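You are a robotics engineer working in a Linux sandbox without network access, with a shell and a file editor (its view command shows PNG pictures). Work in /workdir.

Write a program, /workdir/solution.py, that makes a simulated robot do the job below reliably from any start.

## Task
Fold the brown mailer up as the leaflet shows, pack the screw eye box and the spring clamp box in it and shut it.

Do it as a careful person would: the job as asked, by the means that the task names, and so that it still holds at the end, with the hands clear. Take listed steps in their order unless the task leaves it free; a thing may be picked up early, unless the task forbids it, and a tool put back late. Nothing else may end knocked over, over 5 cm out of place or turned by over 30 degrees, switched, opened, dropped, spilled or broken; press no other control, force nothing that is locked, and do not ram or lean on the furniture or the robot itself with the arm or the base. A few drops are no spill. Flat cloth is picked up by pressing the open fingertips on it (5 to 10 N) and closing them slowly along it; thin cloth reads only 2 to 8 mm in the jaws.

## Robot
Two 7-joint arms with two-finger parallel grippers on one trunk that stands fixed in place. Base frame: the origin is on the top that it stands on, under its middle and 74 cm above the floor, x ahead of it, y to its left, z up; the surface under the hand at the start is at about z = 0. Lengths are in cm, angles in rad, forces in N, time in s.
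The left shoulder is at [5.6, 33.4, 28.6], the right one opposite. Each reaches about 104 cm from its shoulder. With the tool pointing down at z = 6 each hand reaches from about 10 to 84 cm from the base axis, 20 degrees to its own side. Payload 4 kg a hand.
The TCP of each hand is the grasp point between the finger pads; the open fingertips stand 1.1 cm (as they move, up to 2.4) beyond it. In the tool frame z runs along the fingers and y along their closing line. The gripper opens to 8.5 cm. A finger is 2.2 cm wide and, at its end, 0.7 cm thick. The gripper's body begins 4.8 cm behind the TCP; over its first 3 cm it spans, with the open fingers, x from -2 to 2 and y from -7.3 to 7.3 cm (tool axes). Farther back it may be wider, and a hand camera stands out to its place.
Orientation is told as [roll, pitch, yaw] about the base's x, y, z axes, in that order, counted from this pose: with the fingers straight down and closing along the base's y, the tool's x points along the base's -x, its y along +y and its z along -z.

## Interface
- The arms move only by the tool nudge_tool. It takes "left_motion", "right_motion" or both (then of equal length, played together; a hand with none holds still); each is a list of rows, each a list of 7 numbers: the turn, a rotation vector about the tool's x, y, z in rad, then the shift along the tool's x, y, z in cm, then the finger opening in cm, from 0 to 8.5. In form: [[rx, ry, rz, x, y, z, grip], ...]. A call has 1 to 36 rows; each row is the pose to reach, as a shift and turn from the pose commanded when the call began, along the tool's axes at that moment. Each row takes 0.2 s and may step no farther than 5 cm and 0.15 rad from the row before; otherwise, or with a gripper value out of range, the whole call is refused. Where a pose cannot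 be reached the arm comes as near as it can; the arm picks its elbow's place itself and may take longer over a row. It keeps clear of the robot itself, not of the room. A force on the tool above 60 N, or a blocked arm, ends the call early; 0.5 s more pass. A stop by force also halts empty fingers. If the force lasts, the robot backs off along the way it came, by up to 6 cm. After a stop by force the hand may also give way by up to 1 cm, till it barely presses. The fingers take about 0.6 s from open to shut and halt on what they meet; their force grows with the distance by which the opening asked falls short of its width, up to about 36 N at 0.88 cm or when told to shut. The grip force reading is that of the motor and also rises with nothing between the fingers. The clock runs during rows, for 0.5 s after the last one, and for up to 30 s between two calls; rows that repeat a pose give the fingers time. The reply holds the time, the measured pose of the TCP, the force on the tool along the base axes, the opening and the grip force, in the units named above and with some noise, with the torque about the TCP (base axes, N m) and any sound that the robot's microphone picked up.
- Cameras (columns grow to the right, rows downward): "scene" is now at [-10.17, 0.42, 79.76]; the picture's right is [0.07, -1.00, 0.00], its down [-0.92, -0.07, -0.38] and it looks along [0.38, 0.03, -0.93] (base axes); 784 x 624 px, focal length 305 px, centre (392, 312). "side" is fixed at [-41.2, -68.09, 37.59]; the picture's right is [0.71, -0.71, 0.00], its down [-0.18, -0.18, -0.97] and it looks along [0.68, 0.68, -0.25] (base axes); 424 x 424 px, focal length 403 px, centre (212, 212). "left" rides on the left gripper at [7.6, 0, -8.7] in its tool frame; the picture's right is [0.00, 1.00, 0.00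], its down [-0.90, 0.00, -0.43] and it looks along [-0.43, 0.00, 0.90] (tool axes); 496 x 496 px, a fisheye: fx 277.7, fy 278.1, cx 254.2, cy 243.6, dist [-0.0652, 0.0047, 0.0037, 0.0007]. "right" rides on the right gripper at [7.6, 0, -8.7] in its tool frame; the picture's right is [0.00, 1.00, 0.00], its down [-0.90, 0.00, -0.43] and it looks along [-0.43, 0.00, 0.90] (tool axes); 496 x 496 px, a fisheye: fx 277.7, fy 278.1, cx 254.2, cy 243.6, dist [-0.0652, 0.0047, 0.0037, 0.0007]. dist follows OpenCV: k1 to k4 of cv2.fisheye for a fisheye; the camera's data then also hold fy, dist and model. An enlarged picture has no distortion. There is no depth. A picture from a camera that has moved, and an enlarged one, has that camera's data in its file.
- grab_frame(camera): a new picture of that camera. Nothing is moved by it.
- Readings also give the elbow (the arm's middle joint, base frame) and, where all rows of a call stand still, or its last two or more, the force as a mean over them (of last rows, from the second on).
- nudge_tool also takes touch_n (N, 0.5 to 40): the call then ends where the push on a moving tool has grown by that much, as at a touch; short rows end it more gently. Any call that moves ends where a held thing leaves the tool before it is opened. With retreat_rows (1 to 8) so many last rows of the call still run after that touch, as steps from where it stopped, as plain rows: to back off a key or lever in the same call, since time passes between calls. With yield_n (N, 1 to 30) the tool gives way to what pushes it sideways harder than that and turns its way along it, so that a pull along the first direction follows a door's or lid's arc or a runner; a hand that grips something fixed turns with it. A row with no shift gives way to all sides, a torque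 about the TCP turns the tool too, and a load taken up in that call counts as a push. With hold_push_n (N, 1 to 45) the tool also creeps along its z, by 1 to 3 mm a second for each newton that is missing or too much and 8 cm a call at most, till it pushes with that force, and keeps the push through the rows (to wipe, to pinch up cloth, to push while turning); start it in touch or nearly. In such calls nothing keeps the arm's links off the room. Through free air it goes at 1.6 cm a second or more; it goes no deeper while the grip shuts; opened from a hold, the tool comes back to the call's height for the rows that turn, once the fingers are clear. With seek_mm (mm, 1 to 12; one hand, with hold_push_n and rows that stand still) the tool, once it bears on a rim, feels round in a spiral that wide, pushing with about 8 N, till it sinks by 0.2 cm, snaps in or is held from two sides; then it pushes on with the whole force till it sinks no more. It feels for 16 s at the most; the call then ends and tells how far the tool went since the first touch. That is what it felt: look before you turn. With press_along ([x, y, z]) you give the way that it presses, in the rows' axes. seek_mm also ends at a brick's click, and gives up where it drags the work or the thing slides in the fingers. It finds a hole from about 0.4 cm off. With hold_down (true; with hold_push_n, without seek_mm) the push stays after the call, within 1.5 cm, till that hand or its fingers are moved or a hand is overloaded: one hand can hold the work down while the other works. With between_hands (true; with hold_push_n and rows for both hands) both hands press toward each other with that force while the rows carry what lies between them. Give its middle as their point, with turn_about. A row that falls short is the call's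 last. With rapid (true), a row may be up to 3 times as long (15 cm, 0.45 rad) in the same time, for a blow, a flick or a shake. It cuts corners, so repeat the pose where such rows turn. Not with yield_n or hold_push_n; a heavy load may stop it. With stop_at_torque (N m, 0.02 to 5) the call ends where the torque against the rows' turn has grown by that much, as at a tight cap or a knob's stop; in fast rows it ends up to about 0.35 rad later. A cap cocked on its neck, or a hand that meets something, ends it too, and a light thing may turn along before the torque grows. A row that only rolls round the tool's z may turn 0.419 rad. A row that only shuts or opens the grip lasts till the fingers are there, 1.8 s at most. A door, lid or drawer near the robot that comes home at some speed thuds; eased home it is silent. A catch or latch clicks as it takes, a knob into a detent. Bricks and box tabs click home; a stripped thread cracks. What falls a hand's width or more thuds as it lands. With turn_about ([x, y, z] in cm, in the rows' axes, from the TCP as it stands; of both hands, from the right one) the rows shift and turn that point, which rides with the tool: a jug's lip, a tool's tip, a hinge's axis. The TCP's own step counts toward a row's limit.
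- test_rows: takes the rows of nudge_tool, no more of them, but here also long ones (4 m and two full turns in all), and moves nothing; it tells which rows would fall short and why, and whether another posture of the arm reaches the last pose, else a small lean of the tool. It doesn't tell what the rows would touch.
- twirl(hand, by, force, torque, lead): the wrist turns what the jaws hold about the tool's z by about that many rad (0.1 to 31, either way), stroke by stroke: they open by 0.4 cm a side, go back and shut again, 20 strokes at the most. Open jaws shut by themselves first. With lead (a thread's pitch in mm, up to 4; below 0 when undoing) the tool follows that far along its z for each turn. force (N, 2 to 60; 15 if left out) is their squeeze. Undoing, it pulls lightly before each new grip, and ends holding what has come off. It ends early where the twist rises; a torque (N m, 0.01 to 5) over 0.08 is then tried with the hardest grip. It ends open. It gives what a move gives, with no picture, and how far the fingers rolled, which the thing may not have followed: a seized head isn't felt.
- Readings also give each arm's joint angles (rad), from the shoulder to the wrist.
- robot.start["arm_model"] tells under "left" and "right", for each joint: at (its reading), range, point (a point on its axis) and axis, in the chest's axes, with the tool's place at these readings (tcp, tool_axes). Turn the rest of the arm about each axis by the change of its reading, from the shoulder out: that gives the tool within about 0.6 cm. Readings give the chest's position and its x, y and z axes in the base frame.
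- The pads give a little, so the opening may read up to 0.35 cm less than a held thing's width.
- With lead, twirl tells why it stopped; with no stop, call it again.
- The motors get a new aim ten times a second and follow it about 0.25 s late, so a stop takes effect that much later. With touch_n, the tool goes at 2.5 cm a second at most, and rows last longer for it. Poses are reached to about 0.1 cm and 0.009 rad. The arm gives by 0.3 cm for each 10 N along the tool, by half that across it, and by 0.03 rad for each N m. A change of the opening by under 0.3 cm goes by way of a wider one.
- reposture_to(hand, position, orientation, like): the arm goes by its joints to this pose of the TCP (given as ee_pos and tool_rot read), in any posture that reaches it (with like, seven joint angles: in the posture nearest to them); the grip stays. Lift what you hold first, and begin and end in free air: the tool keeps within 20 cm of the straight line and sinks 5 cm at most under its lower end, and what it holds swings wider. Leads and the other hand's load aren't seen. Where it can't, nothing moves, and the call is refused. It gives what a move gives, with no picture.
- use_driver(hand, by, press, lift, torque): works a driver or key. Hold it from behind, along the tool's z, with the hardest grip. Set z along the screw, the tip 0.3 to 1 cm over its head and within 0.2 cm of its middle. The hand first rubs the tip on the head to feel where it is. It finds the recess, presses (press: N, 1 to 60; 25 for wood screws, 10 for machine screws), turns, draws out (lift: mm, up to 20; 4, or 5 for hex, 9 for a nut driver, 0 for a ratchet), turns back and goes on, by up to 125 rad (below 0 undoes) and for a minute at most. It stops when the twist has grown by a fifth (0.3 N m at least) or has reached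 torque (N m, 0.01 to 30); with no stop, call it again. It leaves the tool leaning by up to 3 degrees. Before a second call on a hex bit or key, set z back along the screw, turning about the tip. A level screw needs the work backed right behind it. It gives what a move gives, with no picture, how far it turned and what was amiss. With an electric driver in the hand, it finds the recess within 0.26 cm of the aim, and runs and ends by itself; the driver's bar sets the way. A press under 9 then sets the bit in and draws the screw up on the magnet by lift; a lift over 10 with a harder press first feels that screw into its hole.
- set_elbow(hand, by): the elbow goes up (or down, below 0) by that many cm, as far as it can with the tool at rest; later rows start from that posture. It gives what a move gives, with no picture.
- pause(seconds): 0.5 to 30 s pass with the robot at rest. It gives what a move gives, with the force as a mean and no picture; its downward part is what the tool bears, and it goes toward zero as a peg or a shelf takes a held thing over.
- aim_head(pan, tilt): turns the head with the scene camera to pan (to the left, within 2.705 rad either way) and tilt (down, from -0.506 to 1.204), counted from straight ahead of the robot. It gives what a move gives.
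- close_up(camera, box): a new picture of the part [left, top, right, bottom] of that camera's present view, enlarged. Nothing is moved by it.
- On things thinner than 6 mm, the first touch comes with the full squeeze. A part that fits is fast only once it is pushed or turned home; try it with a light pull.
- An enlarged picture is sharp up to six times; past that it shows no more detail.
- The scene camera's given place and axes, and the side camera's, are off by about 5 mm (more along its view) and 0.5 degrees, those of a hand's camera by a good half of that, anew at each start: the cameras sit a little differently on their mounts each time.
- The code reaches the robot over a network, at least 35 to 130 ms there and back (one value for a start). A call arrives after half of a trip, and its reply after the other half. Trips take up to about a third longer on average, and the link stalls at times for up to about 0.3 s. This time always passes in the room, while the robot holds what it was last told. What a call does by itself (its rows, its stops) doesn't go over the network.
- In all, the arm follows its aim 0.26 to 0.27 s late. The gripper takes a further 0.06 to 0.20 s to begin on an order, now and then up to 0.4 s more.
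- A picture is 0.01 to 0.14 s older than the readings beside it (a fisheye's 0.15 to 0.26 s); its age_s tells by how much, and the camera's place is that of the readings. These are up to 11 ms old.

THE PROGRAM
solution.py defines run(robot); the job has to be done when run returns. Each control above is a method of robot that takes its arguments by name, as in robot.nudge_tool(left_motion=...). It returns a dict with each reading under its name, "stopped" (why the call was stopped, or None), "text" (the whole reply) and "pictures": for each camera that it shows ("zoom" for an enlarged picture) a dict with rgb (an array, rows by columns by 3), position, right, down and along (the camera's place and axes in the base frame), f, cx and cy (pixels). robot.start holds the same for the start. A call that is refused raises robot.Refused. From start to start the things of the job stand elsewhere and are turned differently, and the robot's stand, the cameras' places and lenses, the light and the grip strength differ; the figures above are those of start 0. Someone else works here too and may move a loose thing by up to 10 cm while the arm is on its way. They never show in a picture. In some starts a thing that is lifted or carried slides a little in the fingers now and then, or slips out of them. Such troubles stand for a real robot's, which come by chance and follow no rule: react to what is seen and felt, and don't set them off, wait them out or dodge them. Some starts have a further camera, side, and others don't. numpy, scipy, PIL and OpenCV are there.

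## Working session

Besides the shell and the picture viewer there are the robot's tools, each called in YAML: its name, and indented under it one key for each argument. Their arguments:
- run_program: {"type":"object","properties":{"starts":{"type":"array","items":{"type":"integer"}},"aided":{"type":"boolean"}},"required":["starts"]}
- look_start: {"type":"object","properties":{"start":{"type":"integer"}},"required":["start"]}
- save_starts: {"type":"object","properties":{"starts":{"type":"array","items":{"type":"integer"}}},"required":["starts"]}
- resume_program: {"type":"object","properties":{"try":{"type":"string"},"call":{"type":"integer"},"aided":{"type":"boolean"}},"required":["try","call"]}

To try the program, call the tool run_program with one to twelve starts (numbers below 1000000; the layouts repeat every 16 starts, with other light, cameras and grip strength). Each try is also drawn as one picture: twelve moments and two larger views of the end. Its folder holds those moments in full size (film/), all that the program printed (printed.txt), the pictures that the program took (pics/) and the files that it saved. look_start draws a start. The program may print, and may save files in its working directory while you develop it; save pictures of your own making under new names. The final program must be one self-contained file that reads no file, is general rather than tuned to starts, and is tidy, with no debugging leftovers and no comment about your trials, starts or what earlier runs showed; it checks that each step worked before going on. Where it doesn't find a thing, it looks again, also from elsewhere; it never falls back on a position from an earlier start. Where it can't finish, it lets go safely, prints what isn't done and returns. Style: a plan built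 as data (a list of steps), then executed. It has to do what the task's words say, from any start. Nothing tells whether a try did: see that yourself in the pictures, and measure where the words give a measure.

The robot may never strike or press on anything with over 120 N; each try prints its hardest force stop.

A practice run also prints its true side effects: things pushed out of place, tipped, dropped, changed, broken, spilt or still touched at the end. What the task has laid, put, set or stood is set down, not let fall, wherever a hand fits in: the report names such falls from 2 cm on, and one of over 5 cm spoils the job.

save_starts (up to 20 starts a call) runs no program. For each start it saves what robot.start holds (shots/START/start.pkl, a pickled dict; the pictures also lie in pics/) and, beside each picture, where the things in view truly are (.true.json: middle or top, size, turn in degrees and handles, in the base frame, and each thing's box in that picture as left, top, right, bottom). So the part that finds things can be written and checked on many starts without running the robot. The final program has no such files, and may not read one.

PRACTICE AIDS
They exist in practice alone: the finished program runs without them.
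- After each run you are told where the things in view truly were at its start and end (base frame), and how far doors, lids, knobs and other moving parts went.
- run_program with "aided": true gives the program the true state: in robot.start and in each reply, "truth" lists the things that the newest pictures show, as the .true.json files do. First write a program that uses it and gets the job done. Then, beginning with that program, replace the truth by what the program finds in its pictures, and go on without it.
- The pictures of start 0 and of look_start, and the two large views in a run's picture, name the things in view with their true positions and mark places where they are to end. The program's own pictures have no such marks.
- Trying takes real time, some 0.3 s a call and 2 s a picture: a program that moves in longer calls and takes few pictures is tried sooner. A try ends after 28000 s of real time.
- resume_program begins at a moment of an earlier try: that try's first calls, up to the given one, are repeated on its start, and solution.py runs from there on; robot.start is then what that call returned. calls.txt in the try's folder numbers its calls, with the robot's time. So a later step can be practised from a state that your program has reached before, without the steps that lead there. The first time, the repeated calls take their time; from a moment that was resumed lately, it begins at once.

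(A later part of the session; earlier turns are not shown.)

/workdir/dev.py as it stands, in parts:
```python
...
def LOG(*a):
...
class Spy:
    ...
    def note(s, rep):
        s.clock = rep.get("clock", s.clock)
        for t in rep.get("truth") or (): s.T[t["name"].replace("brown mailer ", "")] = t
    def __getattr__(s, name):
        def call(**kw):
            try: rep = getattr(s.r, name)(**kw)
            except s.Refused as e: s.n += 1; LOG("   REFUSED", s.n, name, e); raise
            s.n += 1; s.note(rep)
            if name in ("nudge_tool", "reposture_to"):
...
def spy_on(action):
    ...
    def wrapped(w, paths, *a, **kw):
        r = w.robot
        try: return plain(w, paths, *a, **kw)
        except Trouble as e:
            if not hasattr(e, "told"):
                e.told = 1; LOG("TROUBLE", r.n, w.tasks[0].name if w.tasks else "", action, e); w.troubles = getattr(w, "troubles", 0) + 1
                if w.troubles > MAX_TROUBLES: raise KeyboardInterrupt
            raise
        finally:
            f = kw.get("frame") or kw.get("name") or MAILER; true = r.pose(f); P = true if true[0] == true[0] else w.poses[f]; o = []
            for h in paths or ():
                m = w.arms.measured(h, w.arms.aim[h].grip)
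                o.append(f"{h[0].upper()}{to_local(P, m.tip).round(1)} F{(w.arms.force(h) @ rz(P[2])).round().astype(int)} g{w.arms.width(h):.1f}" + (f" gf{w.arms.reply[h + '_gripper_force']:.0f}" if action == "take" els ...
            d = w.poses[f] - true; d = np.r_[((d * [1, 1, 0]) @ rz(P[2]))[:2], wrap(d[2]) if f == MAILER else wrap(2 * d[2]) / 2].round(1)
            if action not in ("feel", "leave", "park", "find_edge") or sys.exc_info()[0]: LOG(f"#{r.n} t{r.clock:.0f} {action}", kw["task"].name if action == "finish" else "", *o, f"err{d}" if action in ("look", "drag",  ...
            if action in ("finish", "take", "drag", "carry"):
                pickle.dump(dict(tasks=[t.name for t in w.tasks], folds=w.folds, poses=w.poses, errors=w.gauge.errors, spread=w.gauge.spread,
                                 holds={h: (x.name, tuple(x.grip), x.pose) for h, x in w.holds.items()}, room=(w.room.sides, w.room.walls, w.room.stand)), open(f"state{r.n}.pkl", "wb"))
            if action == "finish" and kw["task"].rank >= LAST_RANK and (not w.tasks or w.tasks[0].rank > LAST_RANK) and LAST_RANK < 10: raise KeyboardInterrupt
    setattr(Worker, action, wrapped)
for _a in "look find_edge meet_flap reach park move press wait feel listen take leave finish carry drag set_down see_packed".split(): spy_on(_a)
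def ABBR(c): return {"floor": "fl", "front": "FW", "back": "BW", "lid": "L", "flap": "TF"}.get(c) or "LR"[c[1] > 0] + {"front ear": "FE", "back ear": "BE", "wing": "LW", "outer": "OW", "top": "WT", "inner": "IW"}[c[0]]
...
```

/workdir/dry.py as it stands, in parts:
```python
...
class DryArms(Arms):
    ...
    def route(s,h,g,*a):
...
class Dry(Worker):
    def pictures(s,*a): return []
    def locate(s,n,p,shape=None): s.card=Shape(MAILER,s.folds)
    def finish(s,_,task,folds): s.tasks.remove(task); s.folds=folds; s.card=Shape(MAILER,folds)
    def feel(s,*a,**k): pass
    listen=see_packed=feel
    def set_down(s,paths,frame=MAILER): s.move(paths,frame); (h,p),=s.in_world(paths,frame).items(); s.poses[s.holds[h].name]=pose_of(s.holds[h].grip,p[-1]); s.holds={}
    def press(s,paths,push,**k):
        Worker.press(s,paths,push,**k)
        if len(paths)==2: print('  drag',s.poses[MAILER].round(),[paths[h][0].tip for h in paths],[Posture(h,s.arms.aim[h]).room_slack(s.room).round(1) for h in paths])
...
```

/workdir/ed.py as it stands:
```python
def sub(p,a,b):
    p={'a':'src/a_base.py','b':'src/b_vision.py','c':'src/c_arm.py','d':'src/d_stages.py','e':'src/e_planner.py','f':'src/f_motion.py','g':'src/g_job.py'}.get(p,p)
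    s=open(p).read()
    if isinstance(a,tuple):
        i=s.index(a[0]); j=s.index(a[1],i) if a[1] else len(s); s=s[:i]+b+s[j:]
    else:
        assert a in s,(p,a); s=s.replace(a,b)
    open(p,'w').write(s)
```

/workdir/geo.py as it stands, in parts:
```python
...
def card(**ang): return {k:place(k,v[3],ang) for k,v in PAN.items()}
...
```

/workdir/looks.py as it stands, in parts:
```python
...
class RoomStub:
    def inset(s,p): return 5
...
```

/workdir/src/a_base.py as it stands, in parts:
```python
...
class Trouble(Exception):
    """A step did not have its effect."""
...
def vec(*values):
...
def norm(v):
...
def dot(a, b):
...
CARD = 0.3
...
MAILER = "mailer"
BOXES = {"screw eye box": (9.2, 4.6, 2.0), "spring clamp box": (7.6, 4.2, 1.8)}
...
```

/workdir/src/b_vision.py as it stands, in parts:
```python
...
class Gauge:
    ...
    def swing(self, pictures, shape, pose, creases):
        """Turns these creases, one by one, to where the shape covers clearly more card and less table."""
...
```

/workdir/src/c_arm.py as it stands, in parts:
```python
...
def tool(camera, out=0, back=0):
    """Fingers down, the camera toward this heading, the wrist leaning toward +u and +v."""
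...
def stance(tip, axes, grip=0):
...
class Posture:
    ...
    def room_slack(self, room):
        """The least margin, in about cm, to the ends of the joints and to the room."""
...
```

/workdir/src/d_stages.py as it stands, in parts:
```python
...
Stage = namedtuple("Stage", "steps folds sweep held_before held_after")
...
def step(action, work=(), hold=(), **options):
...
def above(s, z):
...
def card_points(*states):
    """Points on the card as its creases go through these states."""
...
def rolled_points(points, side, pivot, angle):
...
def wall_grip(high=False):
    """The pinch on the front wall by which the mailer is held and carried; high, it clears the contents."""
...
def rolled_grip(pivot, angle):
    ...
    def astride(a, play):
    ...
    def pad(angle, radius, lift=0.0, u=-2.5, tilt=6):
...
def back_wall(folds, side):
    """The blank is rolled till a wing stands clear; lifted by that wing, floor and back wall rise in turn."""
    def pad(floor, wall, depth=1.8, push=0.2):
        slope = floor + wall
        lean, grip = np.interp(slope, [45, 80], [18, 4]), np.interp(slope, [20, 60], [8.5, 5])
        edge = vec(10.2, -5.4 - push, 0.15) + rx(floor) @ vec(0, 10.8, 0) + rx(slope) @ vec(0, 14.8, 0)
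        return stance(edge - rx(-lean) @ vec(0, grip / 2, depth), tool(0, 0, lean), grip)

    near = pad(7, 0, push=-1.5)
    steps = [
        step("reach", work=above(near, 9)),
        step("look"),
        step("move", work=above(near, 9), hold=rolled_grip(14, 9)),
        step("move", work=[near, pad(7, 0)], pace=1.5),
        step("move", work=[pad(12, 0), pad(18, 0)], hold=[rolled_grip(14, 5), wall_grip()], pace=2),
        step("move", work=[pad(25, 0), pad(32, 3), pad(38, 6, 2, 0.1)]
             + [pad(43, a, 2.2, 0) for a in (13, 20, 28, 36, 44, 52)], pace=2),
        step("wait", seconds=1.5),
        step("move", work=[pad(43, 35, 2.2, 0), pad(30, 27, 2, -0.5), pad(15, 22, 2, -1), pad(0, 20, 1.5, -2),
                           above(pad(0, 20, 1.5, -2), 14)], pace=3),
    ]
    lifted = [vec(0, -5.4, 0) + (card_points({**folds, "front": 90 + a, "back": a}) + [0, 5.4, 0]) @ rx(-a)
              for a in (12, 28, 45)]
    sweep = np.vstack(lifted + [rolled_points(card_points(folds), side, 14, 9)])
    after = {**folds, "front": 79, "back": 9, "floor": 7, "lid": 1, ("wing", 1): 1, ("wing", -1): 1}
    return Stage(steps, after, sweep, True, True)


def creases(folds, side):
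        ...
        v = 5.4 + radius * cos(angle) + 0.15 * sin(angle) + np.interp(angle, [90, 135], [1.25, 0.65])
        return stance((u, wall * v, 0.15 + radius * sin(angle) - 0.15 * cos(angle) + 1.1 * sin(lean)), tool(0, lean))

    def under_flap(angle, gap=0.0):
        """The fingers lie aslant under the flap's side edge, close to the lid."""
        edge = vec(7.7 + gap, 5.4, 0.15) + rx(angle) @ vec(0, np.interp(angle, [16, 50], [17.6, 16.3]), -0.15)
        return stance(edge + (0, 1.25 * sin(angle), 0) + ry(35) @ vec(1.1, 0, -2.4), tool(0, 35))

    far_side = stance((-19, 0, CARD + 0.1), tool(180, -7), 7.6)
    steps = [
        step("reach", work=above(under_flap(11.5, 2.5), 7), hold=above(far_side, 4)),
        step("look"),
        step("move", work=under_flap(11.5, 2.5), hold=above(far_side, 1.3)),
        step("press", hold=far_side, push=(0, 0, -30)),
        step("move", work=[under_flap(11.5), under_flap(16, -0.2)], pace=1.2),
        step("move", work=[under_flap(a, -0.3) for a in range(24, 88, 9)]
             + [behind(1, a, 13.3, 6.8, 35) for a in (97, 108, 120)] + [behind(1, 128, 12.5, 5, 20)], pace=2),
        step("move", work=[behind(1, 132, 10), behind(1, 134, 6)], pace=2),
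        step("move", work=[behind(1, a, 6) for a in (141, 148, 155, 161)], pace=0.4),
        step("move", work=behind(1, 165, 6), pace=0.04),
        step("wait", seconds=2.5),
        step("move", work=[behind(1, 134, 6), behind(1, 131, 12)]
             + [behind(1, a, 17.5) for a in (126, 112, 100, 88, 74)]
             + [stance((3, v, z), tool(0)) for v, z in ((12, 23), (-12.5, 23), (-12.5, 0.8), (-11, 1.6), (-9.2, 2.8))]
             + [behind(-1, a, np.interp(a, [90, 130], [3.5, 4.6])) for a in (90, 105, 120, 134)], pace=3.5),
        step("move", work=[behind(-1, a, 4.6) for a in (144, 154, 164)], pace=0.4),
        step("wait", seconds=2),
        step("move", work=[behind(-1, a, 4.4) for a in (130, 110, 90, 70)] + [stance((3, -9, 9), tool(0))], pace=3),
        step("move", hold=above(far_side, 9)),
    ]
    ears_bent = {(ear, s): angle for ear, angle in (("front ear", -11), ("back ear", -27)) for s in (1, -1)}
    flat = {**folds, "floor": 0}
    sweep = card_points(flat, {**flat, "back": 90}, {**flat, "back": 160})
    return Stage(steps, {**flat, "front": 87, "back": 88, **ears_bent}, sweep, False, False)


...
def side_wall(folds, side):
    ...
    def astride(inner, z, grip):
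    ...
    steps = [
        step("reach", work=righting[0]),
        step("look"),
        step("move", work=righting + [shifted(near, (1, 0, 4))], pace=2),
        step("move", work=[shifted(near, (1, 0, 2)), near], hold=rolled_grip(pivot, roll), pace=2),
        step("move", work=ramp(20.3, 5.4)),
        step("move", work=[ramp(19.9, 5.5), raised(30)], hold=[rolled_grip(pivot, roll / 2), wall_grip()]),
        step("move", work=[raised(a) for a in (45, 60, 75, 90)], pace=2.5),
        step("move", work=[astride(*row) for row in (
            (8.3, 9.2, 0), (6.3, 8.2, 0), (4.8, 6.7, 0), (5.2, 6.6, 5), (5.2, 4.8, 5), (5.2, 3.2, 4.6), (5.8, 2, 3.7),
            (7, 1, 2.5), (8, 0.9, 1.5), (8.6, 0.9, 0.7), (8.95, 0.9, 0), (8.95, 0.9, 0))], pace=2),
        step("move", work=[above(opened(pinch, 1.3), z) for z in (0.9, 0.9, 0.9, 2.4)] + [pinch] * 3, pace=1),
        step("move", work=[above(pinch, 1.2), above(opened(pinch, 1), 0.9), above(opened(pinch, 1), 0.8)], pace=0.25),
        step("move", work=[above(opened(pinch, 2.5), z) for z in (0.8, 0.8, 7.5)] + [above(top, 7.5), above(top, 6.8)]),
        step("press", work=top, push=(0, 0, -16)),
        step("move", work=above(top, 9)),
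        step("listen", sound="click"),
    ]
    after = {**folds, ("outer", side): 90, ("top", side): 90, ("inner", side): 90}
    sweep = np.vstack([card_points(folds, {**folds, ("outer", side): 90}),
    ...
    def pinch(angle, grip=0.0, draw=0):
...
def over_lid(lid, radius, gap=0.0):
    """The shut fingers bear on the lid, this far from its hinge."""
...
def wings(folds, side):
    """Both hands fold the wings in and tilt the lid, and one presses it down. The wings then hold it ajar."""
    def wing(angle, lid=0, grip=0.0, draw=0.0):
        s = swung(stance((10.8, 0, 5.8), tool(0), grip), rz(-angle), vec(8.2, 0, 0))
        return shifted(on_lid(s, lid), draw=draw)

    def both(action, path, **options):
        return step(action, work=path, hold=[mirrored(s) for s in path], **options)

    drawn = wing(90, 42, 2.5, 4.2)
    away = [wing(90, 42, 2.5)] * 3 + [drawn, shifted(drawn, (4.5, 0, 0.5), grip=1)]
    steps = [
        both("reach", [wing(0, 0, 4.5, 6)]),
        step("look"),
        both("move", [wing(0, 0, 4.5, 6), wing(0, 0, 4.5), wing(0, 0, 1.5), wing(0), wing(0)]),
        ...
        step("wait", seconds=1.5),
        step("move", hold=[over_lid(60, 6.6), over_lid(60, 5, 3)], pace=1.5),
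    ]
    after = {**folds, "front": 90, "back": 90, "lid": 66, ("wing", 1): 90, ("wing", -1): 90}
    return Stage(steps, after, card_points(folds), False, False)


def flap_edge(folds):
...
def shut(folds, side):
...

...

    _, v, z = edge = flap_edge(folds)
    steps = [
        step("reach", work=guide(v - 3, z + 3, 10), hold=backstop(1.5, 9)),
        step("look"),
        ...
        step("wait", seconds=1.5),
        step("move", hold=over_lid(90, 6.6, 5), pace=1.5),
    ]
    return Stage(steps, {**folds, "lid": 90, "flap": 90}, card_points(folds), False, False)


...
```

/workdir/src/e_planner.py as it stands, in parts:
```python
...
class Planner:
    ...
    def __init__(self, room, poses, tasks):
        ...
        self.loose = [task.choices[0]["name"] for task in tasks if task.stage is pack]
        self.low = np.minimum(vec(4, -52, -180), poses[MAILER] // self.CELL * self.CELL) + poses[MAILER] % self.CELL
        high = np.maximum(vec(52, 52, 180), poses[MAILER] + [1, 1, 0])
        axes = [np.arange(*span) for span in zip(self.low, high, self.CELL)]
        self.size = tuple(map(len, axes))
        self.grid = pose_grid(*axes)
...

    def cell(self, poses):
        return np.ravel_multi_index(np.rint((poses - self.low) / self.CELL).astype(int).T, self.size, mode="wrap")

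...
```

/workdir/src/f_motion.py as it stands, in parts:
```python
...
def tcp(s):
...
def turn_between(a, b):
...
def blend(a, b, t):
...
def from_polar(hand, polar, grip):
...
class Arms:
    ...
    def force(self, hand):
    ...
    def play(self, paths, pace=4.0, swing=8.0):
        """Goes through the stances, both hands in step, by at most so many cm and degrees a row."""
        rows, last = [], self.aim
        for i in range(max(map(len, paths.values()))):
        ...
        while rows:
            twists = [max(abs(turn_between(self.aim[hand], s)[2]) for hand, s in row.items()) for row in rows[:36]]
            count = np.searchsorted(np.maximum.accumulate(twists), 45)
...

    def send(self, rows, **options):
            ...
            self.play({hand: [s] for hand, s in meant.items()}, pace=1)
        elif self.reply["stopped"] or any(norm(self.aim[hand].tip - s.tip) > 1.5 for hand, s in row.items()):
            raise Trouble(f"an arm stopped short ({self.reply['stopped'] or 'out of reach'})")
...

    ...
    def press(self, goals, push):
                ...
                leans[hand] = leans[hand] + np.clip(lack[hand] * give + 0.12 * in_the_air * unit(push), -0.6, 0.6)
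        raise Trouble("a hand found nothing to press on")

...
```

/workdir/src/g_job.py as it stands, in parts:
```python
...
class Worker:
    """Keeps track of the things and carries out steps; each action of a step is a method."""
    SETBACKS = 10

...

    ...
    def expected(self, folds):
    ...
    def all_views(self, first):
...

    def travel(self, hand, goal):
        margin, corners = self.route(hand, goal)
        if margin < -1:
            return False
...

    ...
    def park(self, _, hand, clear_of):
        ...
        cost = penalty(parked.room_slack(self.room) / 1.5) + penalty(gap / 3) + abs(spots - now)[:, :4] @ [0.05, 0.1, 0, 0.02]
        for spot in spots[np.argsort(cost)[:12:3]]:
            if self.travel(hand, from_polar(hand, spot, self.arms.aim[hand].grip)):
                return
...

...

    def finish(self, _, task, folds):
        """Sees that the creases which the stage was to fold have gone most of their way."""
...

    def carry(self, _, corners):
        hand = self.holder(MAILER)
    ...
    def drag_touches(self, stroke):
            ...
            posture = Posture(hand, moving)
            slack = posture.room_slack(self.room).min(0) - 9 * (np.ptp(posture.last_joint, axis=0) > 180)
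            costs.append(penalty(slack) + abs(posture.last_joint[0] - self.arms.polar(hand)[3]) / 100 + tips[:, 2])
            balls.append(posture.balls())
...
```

```bash
cd /workdir && cat > /tmp/e1.py <<'EOF'
from ed import sub
sub('e',('        self.low = np.minimum(vec(4, -52','        self.size = tuple'),'''        start = poses[MAILER]
        self.low = vec(*np.minimum([4, -52], start[:2] - start[:2] % self.CELL[:2]), -180) + start % self.CELL
        high = vec(*np.maximum(52, start[:2] + 1), self.low[2] + 355)
        axes = [np.arange(*span) for span in zip(self.low, high, self.CELL)]
''')
sub('e','''        return np.ravel_multi_index(np.rint((poses - self.low) / self.CELL).astype(int).T, self.size, mode="wrap")''',
'''        index = np.rint((poses - self.low) / self.CELL).astype(int).T
        return np.ravel_multi_index(index, self.size, mode=("clip", "clip", "wrap"))''')
sub('g',('    def finish(self','    def carry('),'''    def see_folded(self, _, folds, creases):
        """Sees that these creases have gone most of their way."""
        pictures = self.pictures()
        shape = self.gauge.swing(pictures, self.expected(folds), self.poses[MAILER], creases)
        self.locate(MAILER, self.all_views(pictures), shape)
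        for crease in creases:
            if folds[crease] - self.card.folds[crease] > min(20, (folds[crease] - self.folds.get(crease, 0)) / 2):
                raise Trouble(f"the {crease} crease did not take")

    def finish(self, _, task, folds):
        self.tasks.remove(task)
        self.folds, self.card, self.arms.heard = folds, self.expected(folds), ""

''')
sub('f',('        rows, last = [], self.aim','            twists = [max'),'''        def subdivided(goals):
            for last, goal in zip([self.aim, *goals], goals):
                count = int(max(max(norm(tcp(s) - tcp(last[hand])) / pace, norm(turn_between(last[hand], s)) / swing,
                                    abs(s.grip - last[hand].grip) / 2.6) for hand, s in goal.items())) + 1
                for k in range(1, count + 1):
                    yield {hand: blend(last[hand], s, k / count) for hand, s in goal.items()}

        rows = [{hand: path[min(i, len(path) - 1)] for hand, path in paths.items()}
                for i in range(max(map(len, paths.values())))]
        while rows:
            rows = list(subdivided(rows))
''')
sub('f','''        elif self.reply["stopped"] or any(norm(self.aim[hand].tip - s.tip) > 1.5 for hand, s in row.items()):''',
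'''        elif self.reply["stopped"] or any(norm(self.aim[hand].tip - s.tip) > 1.5 or norm(turn_between(self.aim[hand], s)) > 6
                                          for hand, s in row.items()):''')
sub('f','''        raise Trouble("a hand found nothing to press on")''','''        if any(dot(self.force(hand), push) > -0.6 * dot(push, push) for hand in goals):
            raise Trouble("a hand found nothing to press on")''')
sub('g','''    def travel(self, hand, goal):
        margin, corners = self.route(hand, goal)
        if margin < -1:''','''    def travel(self, hand, goal, least_margin=-1):
        margin, corners = self.route(hand, goal)
        if margin < least_margin:''')
sub('g','''        for spot in spots[np.argsort(cost)[:12:3]]:
            if self.travel(hand, from_polar(hand, spot, self.arms.aim[hand].grip)):''','''        for least_margin, spot in itertools.product((-1, -3), spots[np.argsort(cost)[:12:3]]):
            if self.travel(hand, from_polar(hand, spot, self.arms.aim[hand].grip), least_margin):''')
sub('g','SETBACKS = 10','SETBACKS = 15')
sub('g','''            slack = posture.room_slack(self.room).min(0) - 9 * (np.ptp(posture.last_joint, axis=0) > 180)
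''','''            slack = np.minimum(posture.room_slack(self.room), 2 * self.room.inset(moving.tip) - 8).min(0)
            slack -= 9 * (np.ptp(posture.last_joint, axis=0) > 180)
''')
sub('d','''        step("move", work=[astride(*row) for row in (
            (8.3, 9.2, 0), (6.3, 8.2, 0), (4.8, 6.7, 0), (5.2, 6.6, 5), (5.2, 4.8, 5), (5.2, 3.2, 4.6), (5.8, 2, 3.7),
            (7, 1, 2.5), (8, 0.9, 1.5), (8.6, 0.9, 0.7), (8.95, 0.9, 0), (8.95, 0.9, 0))], pace=2),
''','''        step("move", work=[astride(8.3, 9.2, 0), astride(6.3, 8.2, 0), astride(4.8, 6.7, 0)], pace=2),
        step("move", work=astride(5.3, 6.6, 5.8), pace=0.5),
        step("move", work=[astride(*row) for row in (
            (5.3, 4.8, 5.4), (5.2, 3.2, 4.6), (5.8, 2, 3.7), (7, 1, 2.5), (8, 0.9, 1.5), (8.6, 0.9, 0.7),
            (8.95, 0.9, 0), (8.95, 0.9, 0))], pace=2),
''')
sub('d',('    near = pad(7, 0, push=-1.5)','    lifted = ['),'''    pivot, roll = 18, 9
    near = pad(7, 0, 2.6, -1.5)
    after = {**folds, "front": 79, "back": 9, "floor": 7, "lid": 1, ("wing", 1): 1, ("wing", -1): 1}
    steps = [
        step("reach", work=above(near, 9)),
        step("look"),
        step("move", work=above(near, 9), hold=rolled_grip(pivot, roll)),
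        step("move", work=[near, pad(7, 0, 2.6, 0.4)], pace=1.5),
        step("move", work=[pad(12, 0, 2.2, 0.3), pad(18, 0)], hold=[rolled_grip(pivot, 5), wall_grip()], pace=2),
        step("move", work=[pad(25, 0), pad(32, 3), pad(38, 6, 2, 0.1)]
             + [pad(43, a, 2.2, 0) for a in (13, 20, 28, 36, 44, 52)], pace=2),
        step("wait", seconds=1.5),
        step("move", work=[pad(43, 35, 2.2, 0), pad(30, 27, 2, -0.5), pad(15, 22, 2, -1), pad(0, 20, 1.5, -2),
                           above(pad(0, 20, 1.5, -2), 14)], pace=3),
        step("see_folded", folds=after, creases=["back"]),
    ]
''')
sub('d','''    sweep = np.vstack(lifted + [rolled_points(card_points(folds), side, 14, 9)])
    after = {**folds, "front": 79, "back": 9, "floor": 7, "lid": 1, ("wing", 1): 1, ("wing", -1): 1}
''','''    sweep = np.vstack(lifted + [rolled_points(card_points(folds), side, pivot, roll)])
''')
sub('d','np.interp(slope, [45, 80], [18, 4])','np.interp(slope, [7, 25, 45, 80], [23, 18, 18, 4])')
sub('d','''    far_side = stance((-19, 0, CARD + 0.1), tool(180, -7), 7.6)
''','''    far_side = stance((-19, 0, CARD + 0.1), tool(180, -7), 7.6)
    ears_bent = {(ear, s): angle for ear, angle in (("front ear", -11), ("back ear", -27)) for s in (1, -1)}
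    flat = {**folds, "floor": 0}
    after = {**flat, "front": 87, "back": 88, **ears_bent}
''')
sub('d','''        step("move", hold=above(far_side, 9)),
    ]
    ears_bent = {(ear, s): angle for ear, angle in (("front ear", -11), ("back ear", -27)) for s in (1, -1)}
    flat = {**folds, "floor": 0}
''','''        step("move", hold=above(far_side, 9)),
        step("see_folded", folds=after, creases=["back"]),
    ]
''')
sub('d','''Stage(steps, {**flat, "front": 87, "back": 88, **ears_bent}, sweep''','Stage(steps, after, sweep')
sub('d','''        step("wait", seconds=1.5),
        step("move", work=[pinch(a) for a in range(98''','''        step("wait", seconds=1.5),
        step("feel", work=pinch(112), what="flap"),
        step("move", work=[pinch(a) for a in range(98''')
sub('d','''    drawn = wing(90, 42, 2.5, 4.2)
''','''    after = {**folds, "front": 90, "back": 90, "lid": 64, ("wing", 1): 90, ("wing", -1): 90}
    drawn = wing(90, 42, 2.5, 4.2)
''')
sub('d','''over_lid(60, 5, 3)], pace=1.5),
    ]
    after = {**folds, "front": 90, "back": 90, "lid": 66, ("wing", 1): 90, ("wing", -1): 90}
''','''over_lid(60, 5, 3)], pace=1.5),
        step("see_folded", folds=after, creases=["lid"]),
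    ]
''')
sub('d','''    _, v, z = edge = flap_edge(folds)
''','''    _, v, z = edge = flap_edge(folds)
    after = {**folds, "lid": 90, "flap": 90}
''')
sub('d','''over_lid(90, 6.6, 5), pace=1.5),
    ]
    return Stage(steps, {**folds, "lid": 90, "flap": 90}, card''','''over_lid(90, 6.6, 5), pace=1.5),
        step("see_folded", folds=after, creases=["lid"]),
    ]
    return Stage(steps, after, card''')
sub('dev.py','set_down see_packed".split()','set_down see_packed see_folded".split()')
sub('dev.py','("look", "finish", "set_down", "see_packed")','("look", "see_folded", "set_down", "see_packed")')
sub('dev.py','if action == "take" else "")','if h in w.holds else "")')
sub('dev.py','''        for t in rep.get("truth") or (): s.T[t["name"].replace("brown mailer ", "")] = t
''','''        for t in rep.get("truth") or ():
            k = t["name"].replace("brown mailer ", ""); s.T[k] = t
            if "mailer" not in t["name"] and k not in BOXES and "centre" in t:
                c = s.__dict__.setdefault("C", {}).setdefault(k, t["centre"])
                if norm(np.subtract(c, t["centre"])) > 0.15: LOG("   MOVED", s.n, k, np.subtract(t["centre"], c)); s.C[k] = t["centre"]
''')
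sub('dry.py','listen=see_packed=feel','listen=see_packed=see_folded=feel')
sub('sm','TROUBLE\\|END','TROUBLE\\|MOVED\\|END'); sub('sm','grep -v "left the tool"','grep -v "left the tool\\|as much as was asked"')
EOF
python3 - < /tmp/e1.py; grep -a -B1 -A3 "tuck in the wings" runs/066_start*/log.txt | grep -a "L=\|finish" | sed -E 's/ +/ /g' | cut -c1-150; cat shots/0/pics/*scene*.true.json | head -c 1500
```

```text
runs/066_start35/log.txt-#431 t703 move L[ 3.4 3.8 10.9] F[0 0 0] g0.0 L=60 
runs/066_start35/log.txt:#434 t703 finish tuck in the wings 379/404,0.00
runs/066_start36/log.txt-#513 t814 move R[-3.4 3.8 10.9] F[0 0 0] g0.0 L=60 
runs/066_start36/log.txt:#516 t814 finish tuck in the wings 294/318,0.00
runs/066_start38/log.txt-#394 t652 move R[-3.3 3.8 10.9] F[-1 1 0] g0.0 L=60 
runs/066_start38/log.txt:#397 t652 finish tuck in the wings 291/299,0.00
runs/066_start39/log.txt:#348 t593 finish tuck in the wings 297/311,0.00
runs/066_start40/log.txt-#377 t637 move R[-3.4 3.7 10.9] F[1 0 0] g0.0 L=61 
runs/066_start40/log.txt:#380 t637 finish tuck in the wings 286/292,0.00
runs/066_start43/log.txt-#396 t667 move R[-3.3 3.8 11.2] F[0 0 0] g0.0 L=59 
runs/066_start43/log.txt:#399 t667 finish tuck in the wings 295/302,0.00
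runs/066_start47/log.txt-#420 t697 move R[-3.6 3.9 11. ] F[0 0 1] g0.0 L=60 
runs/066_start47/log.txt:#423 t697 finish tuck in the wings 281/308,0.00
{"time_s": 0.0, "things": [{"name": "brown mailer", "centre": [13.2, 4.9, 0.2], "size": [18.6, 10.8, 0.3], "yaw": -89.0, "tilt": 0, "foot_top_z": [0.0, 0.3], "box": [344, 322, 415, 365]}, {"name": "screw eye box", "centre": [29.3, 31.7, 1.0], "size": [9.2, 4.6, 2.0], "yaw": 101.0, "tilt": 0, "foot_top_z": [0.0, 2.0], "box": [276, 273, 310, 293]}, {"name": "brown mailer inside", "top": [13.6, 4.9, 0.3], "size": [14.2, 8.1], "yaw": -89.0}, {"name": "spring clamp box", "centre": [29.7, -36.1, 0.9], "size": [7.6, 4.2, 1.8], "yaw": -130.0, "tilt": 0, "foot_top_z": [0.0, 1.8], "box": [511, 283, 543, 311]}, {"name": "leaflet", "centre": [51.7, 7.4, 13.3], "size": [42.0, 19.3, 26.5], "yaw": -88.0, "tilt": 0, "foot_top_z": [0.0, 26.5], "box": [300, 139, 465, 254]}, {"name": "brown mailer left lid wing", "centre": [29.3, 15.3, 0.2], "handles": [[30.4, 17.2, 0.2]], "moves": "turns", "axis": [1.0, 0.02, 0.0], "pivot": [29.0, 13.3, 0.2], "now": 0.0, "shut_open": [90.0, 0.0], "box": [340, 275, 357, 304]}, {"name": "brown mailer tuck flap", "centre": [36.9, 5.3, 0.2], "handles": [[38.6, 5.3, 0.2]], "moves": "turns", "axis": [0.02, -1.0, 0.0], "pivot": [34.5, 5.2, 0.2], "now": -0.0, "shut_open": [90.0, 0.0], "box": [359, 259, 411, 275]}, {"name": "brown mailer left back ear", "centre": [21.0, 16.4, 0.2], "handles": [[20.6, 18.2, 0.2]], "moves": "turns", "axis": [1.0, 0.02, 0.0], "pivot": [21.3, 14.0, 0.2], "now": 0.0, "shut_open": [90.0, 0.0], "box": [332, 305, 351, 322]}, {"name": "brown ma
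```

```bash
cd /workdir && sed -i 's/"lid": 64/"lid": 66/' src/d_stages.py && time ./dr $(seq 0 15)
```

```text
1 317 
1 ok 444.0 s
0 611 
0 ok 567.0 s
2 342 
2 ok 493.0 s
3 431 
3 ok 529.0 s
5 496 
5 ok 579.0 s
4 868 
4 ok 629.0 s
6 555 
6 ok 542.0 s
7 365 
7 ok 414.0 s
8 412 
8 ok 494.0 s
9 486 
9 ok 574.0 s
10 524 
10 ok 545.0 s
11 535 
11 ok 503.0 s
12 621 
12 ok 530.0 s
13 491 
13 ok 479.0 s
14 525 
14 ok 527.0 s
15 771 
15 ok 564.0 s
real	3m59.872s
user	7m24.322s
sys	0m16.194s
```

```bash
cd /workdir && ./mk 10 6 && cp -r src old/src_067
```

```text
20:47:56
```

run_program:
  starts: [48,49,50,53,57,58,60,61,62,63]
  aided: true

```text
start 48: the program ran to its end; ended at 824 s after 502 calls; force stops 0; side effects: none; picture: runs/067_start48/film.png
truly, at the start (base frame, cm): brown mailer middle [13.2, 4.9, 0.2], turned -89.0 degrees; screw eye box middle [29.3, 31.7, 1.0], turned 101.0 degrees; brown mailer inside top [13.6, 4.9, 0.3], turned -89.0 degrees; spring clamp box middle [29.7, -36.1, 0.9], turned -130.0 degrees; leaflet middle [51.7, 7.4, 13.3], turned -88.0 degrees; brown mailer left lid wing middle [29.3, 15.3, 0.2], turned to 0.0 degrees (shut 90.0, open 0.0); brown mailer right lid wing middle [29.6, -5.1, 0.2], turned to 0.0 degrees (shut 90.0, open 0.0); brown mailer tuck flap middle [36.9, 5.3, 0.2], turned to -0.0 degrees (shut 90.0, open 0.0); brown mailer right back ear middle [21.4, -6.3, 0.2], turned to 0.0 degrees (shut 90.0, open 0.0); brown mailer lid middle [29.3, 5.1, 0.2], turned to -0.0 degrees (shut 90.0, open 0.0); brown mailer left back ear middle [21.0, 16.4, 0.2], turned to 0.0 degrees (shut 90.0, open 0.0); brown mailer back wall middle [21.3, 5.0, 0.2], turned to -0.0 degrees (shut 90.0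, open 0.0); brown mailer right inner wall middle [13.5, -13.3, 0.2], turned to 0.0 degrees (shut 90.0, open 0.0); brown mailer right wall top middle [13.4, -10.3, 0.2], turned to 0.0 degrees (shut 90.0, open 0.0)
truly, at the end (base frame, cm): brown mailer middle [25.2, 4.8, 0.2], turned 94.0 degrees; screw eye box middle [25.4, 1.4, 1.3], turned -178.0 degrees; brown mailer inside top [24.8, 4.8, 0.3], turned 94.0 degrees; spring clamp box middle [25.0, 7.7, 1.2], turned 4.0 degrees; brown mailer left wall top middle [25.8, -4.2, 5.7], turned to 81.5 degrees (shut 90.0, open 0.0); brown mailer left lid wing middle [25.8, -3.4, 3.4], turned to 88.8 degrees (shut 90.0, open 0.0); brown mailer left inner wall middle [25.8, -3.8, 3.1], turned to 97.7 degrees (shut 90.0, open 0.0); brown mailer left outer wall middle [25.9, -4.6, 2.9], turned to 89.5 degrees (shut 90.0, open 0.0); brown mailer right wall top middle [24.6, 13.8, 5.7], turned to 84.4 degrees (shut 90.0, open 0.0); brown mailer left front ear middle [28.9, -4.0, 2.8], turned to 89.5 degrees (shut 90.0, open 0.0); brown mailer left back ear middle [22.9, -4.4, 2.7], turned to 89.5 degrees (shut 90.0, open 0.0); brown mailer lid middle [25.2, 4.8, 5.4], turned to 91.1 degrees (shut 90.0, open 0.0); brown mailer right front ear middle [27.7, 14.0, 2.8], turned to 89.5 degrees (shut 90.0, open 0.0); brown mailer right lid wing middle [24.7, 13.0, 3.4], turned to 88.8 degrees (shut 90.0, open 0.0); brown mailer right outer wall middle [24.6, 14.1, 2.9], turned to 89.5 degrees (shut 90.0, open 0.0); brown mailer right inner wall middle [24.7, 13.4, 3.0], turned to 94.8 degrees (shut 90.0, open 0.0)
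truly, parts that move: brown mailer left lid wing turns from 90 (shut) to 0 (open) degrees: 0 at the start, -0.1 to 90.2 on the way, 88.8 at the end; brown mailer right lid wing turns from 90 (shut) to 0 (open) degrees: 0 at the start, 0 to 90.1 on the way, 88.8 at the end; brown mailer tuck flap turns from 90 (shut) to 0 (open) degrees: -0 at the start, -0 to 110.4 on the way, 88.4 at the end; brown mailer right back ear turns from 90 (shut) to 0 (open) degrees: 0 at the start, -65.2 to 155.6 on the way, 89.5 at the end; brown mailer lid turns from 90 (shut) to 0 (open) degrees: -0 at the start, -2.4 to 91.2 on the way, 91.1 at the end; brown mailer left back ear turns from 90 (shut) to 0 (open) degrees: 0 at the start, -65.2 to 157.1 on the way, 89.5 at the end; brown mailer back wall turns from 90 (shut) to 0 (open) degrees: -0 at the start, -0 to 158.5 on the way, 91.4 at the end; brown mailer right inner wall turns from 90 (shut) to 0 (open) degrees: 0 at the start, 0 to 101.5 on the way, 94.8 at the end
The mailer is packed and shut.

start 49: the program ran to its end; ended at 617 s after 356 calls; force stops 0; side effects: none; picture: runs/067_start49/film.png
truly, at the start (base frame, cm): brown mailer middle [22.4, -18.3, 0.2], turned 121.0 degrees; screw eye box middle [19.0, -56.7, 1.0], turned 118.0 degrees; brown mailer inside top [22.1, -18.5, 0.3], turned 121.0 degrees; spring clamp box middle [17.7, 12.7, 0.9], turned -158.0 degrees; brown mailer front wall middle [29.4, -14.1, 0.2], turned to 0.0 degrees (shut 90.0, open 0.0); brown mailer right front ear middle [23.3, -4.4, 0.2], turned to -0.0 degrees (shut 90.0, open 0.0); brown mailer left front ear middle [35.2, -23.8, 0.2], turned to -0.0 degrees (shut 90.0, open 0.0); brown mailer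 right outer wall middle [16.1, -8.0, 0.2], turned to -0.0 degrees (shut 90.0, open 0.0); brown mailer right wall top middle [14.5, -5.4, 0.2], turned to 0.0 degrees (shut 90.0, open 0.0); brown mailer right inner wall middle [12.9, -2.8, 0.2], turned to 0.0 degrees (shut 90.0, open 0.0); brown mailer left outer wall middle [28.7, -28.6, 0.2], turned to -0.0 degrees (shut 90.0, open 0.0); brown mailer left wall top middle [30.3, -31.3, 0.2], turned to 0.0 degrees (shut 90.0, open 0.0); brown mailer right back ear middle [9.7, -12.8, 0.2], turned to 0.0 degrees (shut 90.0, open 0.0); brown mailer back wall middle [15.5, -22.6, 0.2], turned to -0.0 degrees (shut 90.0, open 0.0); brown mailer left inner wall middle [31.9, -33.9, 0.2], turned to 0.0 degrees (shut 90.0, open 0.0); brown mailer left back ear middle [21.5, -32.2, 0.2], turned to 0.0 degrees (shut 90.0, open 0.0)
truly, at the end (base frame, cm): brown mailer middle [28.9, -6.1, 0.2], turned 76.0 degrees; screw eye box middle [28.0, -9.4, 1.3], turned 163.0 degrees; brown mailer inside top [28.5, -6.0, 0.3], turned 76.0 degrees; spring clamp box middle [29.7, -2.9, 1.2], turned 166.0 degrees; brown mailer left wall top middle [26.7, -14.9, 5.7], turned to 81.3 degrees (shut 90.0, open 0.0); brown mailer right wall top middle [31.1, 2.7, 5.7], turned to 81.5 degrees (shut 90.0, open 0.0); brown mailer left front ear middle [29.7, -15.6, 2.8], turned to 89.5 degrees (shut 90.0, open 0.0); brown mailer left lid wing middle [26.9, -14.1, 3.4], turned to 88.8 degrees (shut 90.0, open 0.0); brown mailer left outer wall middle [26.6, -15.2, 2.9], turned to 89.6 degrees (shut 90.0, open 0.0); brown mailer left inner wall middle [26.8, -14.5, 3.1], turned to 97.9 degrees (shut 90.0, open 0.0); brown mailer right back ear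 middle [28.2, 3.4, 2.7], turned to 89.5 degrees (shut 90.0, open 0.0); brown mailer right lid wing middle [30.9, 1.9, 3.4], turned to 88.8 degrees (shut 90.0, open 0.0); brown mailer right outer wall middle [31.2, 3.0, 2.9], turned to 89.5 degrees (shut 90.0, open 0.0); brown mailer right inner wall middle [31.0, 2.3, 3.1], turned to 97.7 degrees (shut 90.0, open 0.0); brown mailer left back ear middle [23.8, -14.1, 2.7], turned to 89.5 degrees (shut 90.0, open 0.0); brown mailer lid middle [28.9, -6.1, 5.4], turned to 91.1 degrees (shut 90.0, open 0.0)
truly, parts that move: brown mailer front wall turns from 90 (shut) to 0 (open) degrees: 0 at the start, 0 to 149.7 on the way, 89 at the end; brown mailer right front ear turns from 90 (shut) to 0 (open) degrees: -0 at the start, -30.3 to 161.8 on the way, 89.5 at the end; brown mailer left front ear turns from 90 (shut) to 0 (open) degrees: -0 at the start, -30.3 to 158.3 on the way, 89.5 at the end; brown mailer right outer wall turns from 90 (shut) to 0 (open) degrees: -0 at the start, -0 to 90.4 on the way, 89.5 at the end; brown mailer right wall top turns from 90 (shut) to 0 (open) degrees: 0 at the start, -0.2 to 81.5 on the way, 81.5 at the end; brown mailer right inner wall turns from 90 (shut) to 0 (open) degrees: 0 at the start, 0 to 105.1 on the way, 97.7 at the end; brown mailer left outer wall turns from 90 (shut) to 0 (open) degrees: -0 at the start, -0 to 90.4 on the way, 89.6 at the end; brown mailer left wall top turns from 90 (shut) to 0 (open) degrees: 0 at the start, 0 to 86.8 on the way, 81.3 at the end
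The mailer is packed and shut.

start 50: the program ran to its end; ended at 677 s after 386 calls; force stops 0; side effects: none; picture: runs/067_start50/film.png
truly, at the start (base frame, cm): brown mailer middle [24.8, -12.2, 0.2], turned 114.0 degrees; screw eye box middle [19.1, -37.0, 1.0], turned 74.0 degrees; brown mailer inside top [24.4, -12.4, 0.3], turned 114.0 degrees; spring clamp box middle [21.8, 23.3, 0.9], turned 58.0 degrees; brown mailer right front ear middle [27.4, 1.4, 0.2], turned to -0.0 degrees (shut 90.0, open 0.0); brown mailer front wall middle [32.2, -8.9, 0.2], turned to 0.0 degrees (shut 90.0, open 0.0); brown mailer right outer wall middle [19.8, -1.2, 0.2], turned to -0.0 degrees (shut 90.0, open 0.0); brown mailer right wall top middle [18.5, 1.6, 0.2], turned to 0.0 degrees (shut 90.0, open 0.0); brown mailer left front ear middle [36.7, -19.3, 0.2], turned to -0.0 degrees (shut 90.0, open 0.0); brown mailer right inner wall middle [17.3, 4.4, 0.2], turned to 0.0 degrees (shut 90.0, open 0.0); brown mailer left outer wall middle [29.7, -23.2, 0.2], turned to -0.0 degrees (shut 90.0, open 0.0); brown mailer right back ear middle [12.8, -5.1, 0.2], turned to 0.0 degrees (shut 90.0, open 0.0); brown mailer back wall middle [17.3, -15.6, 0.2], turned to -0.0 degrees (shut 90.0, open 0.0); brown mailer left wall top middle [31.0, -26.1, 0.2], turned to 0.0 degrees (shut 90.0, open 0.0); brown mailer left inner wall middle [32.2, -28.8, 0.2], turned to 0.0 degrees (shut 90.0, open 0.0); brown mailer left back ear middle [22.1, -25.8, 0.2], turned to 0.0 degrees (shut 90.0, open 0.0)
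truly, at the end (base frame, cm): brown mailer middle [28.4, -6.3, 0.2], turned 80.0 degrees; screw eye box middle [27.7, -9.6, 1.3], turned -12.0 degrees; brown mailer inside top [28.0, -6.2, 0.3], turned 80.0 degrees; spring clamp box middle [29.1, -3.2, 1.2], turned -11.0 degrees; brown mailer left wall top middle [26.8, -15.2, 5.7], turned to 83.2 degrees (shut 90.0, open 0.0); brown mailer right wall top middle [30.0, 2.6, 5.7], turned to 82.1 degrees (shut 90.0, open 0.0); brown mailer left front ear middle [29.9, -15.7, 2.8], turned to 89.5 degrees (shut 90.0, open 0.0); brown mailer left lid wing middle [26.9, -14.4, 3.4], turned to 88.8 degrees (shut 90.0, open 0.0); brown mailer left outer wall middle [26.8, -15.5, 2.9], turned to 89.5 degrees (shut 90.0, open 0.0); brown mailer left inner wall middle [26.9, -14.8, 3.0], turned to 96.0 degrees (shut 90.0, open 0.0); brown mailer right back ear middle [27.1, 3.1, 2.7], turned to 89.5 degrees (shut 90.0, open 0.0); brown mailer right lid wing middle [29.8, 1.8, 3.4], turned to 88.8 degrees (shut 90.0, open 0.0); brown mailer right outer wall middle [30.1, 2.9, 2.9], turned to 89.5 degrees (shut 90.0, open 0.0); brown mailer right inner wall middle [29.9, 2.2, 3.0], turned to 97.1 degrees (shut 90.0, open 0.0); brown mailer left back ear middle [23.9, -14.7, 2.7], turned to 89.5 degrees (shut 90.0, open 0.0); brown mailer lid middle [28.4, -6.3, 5.4], turned to 91.1 degrees (shut 90.0, open 0.0)
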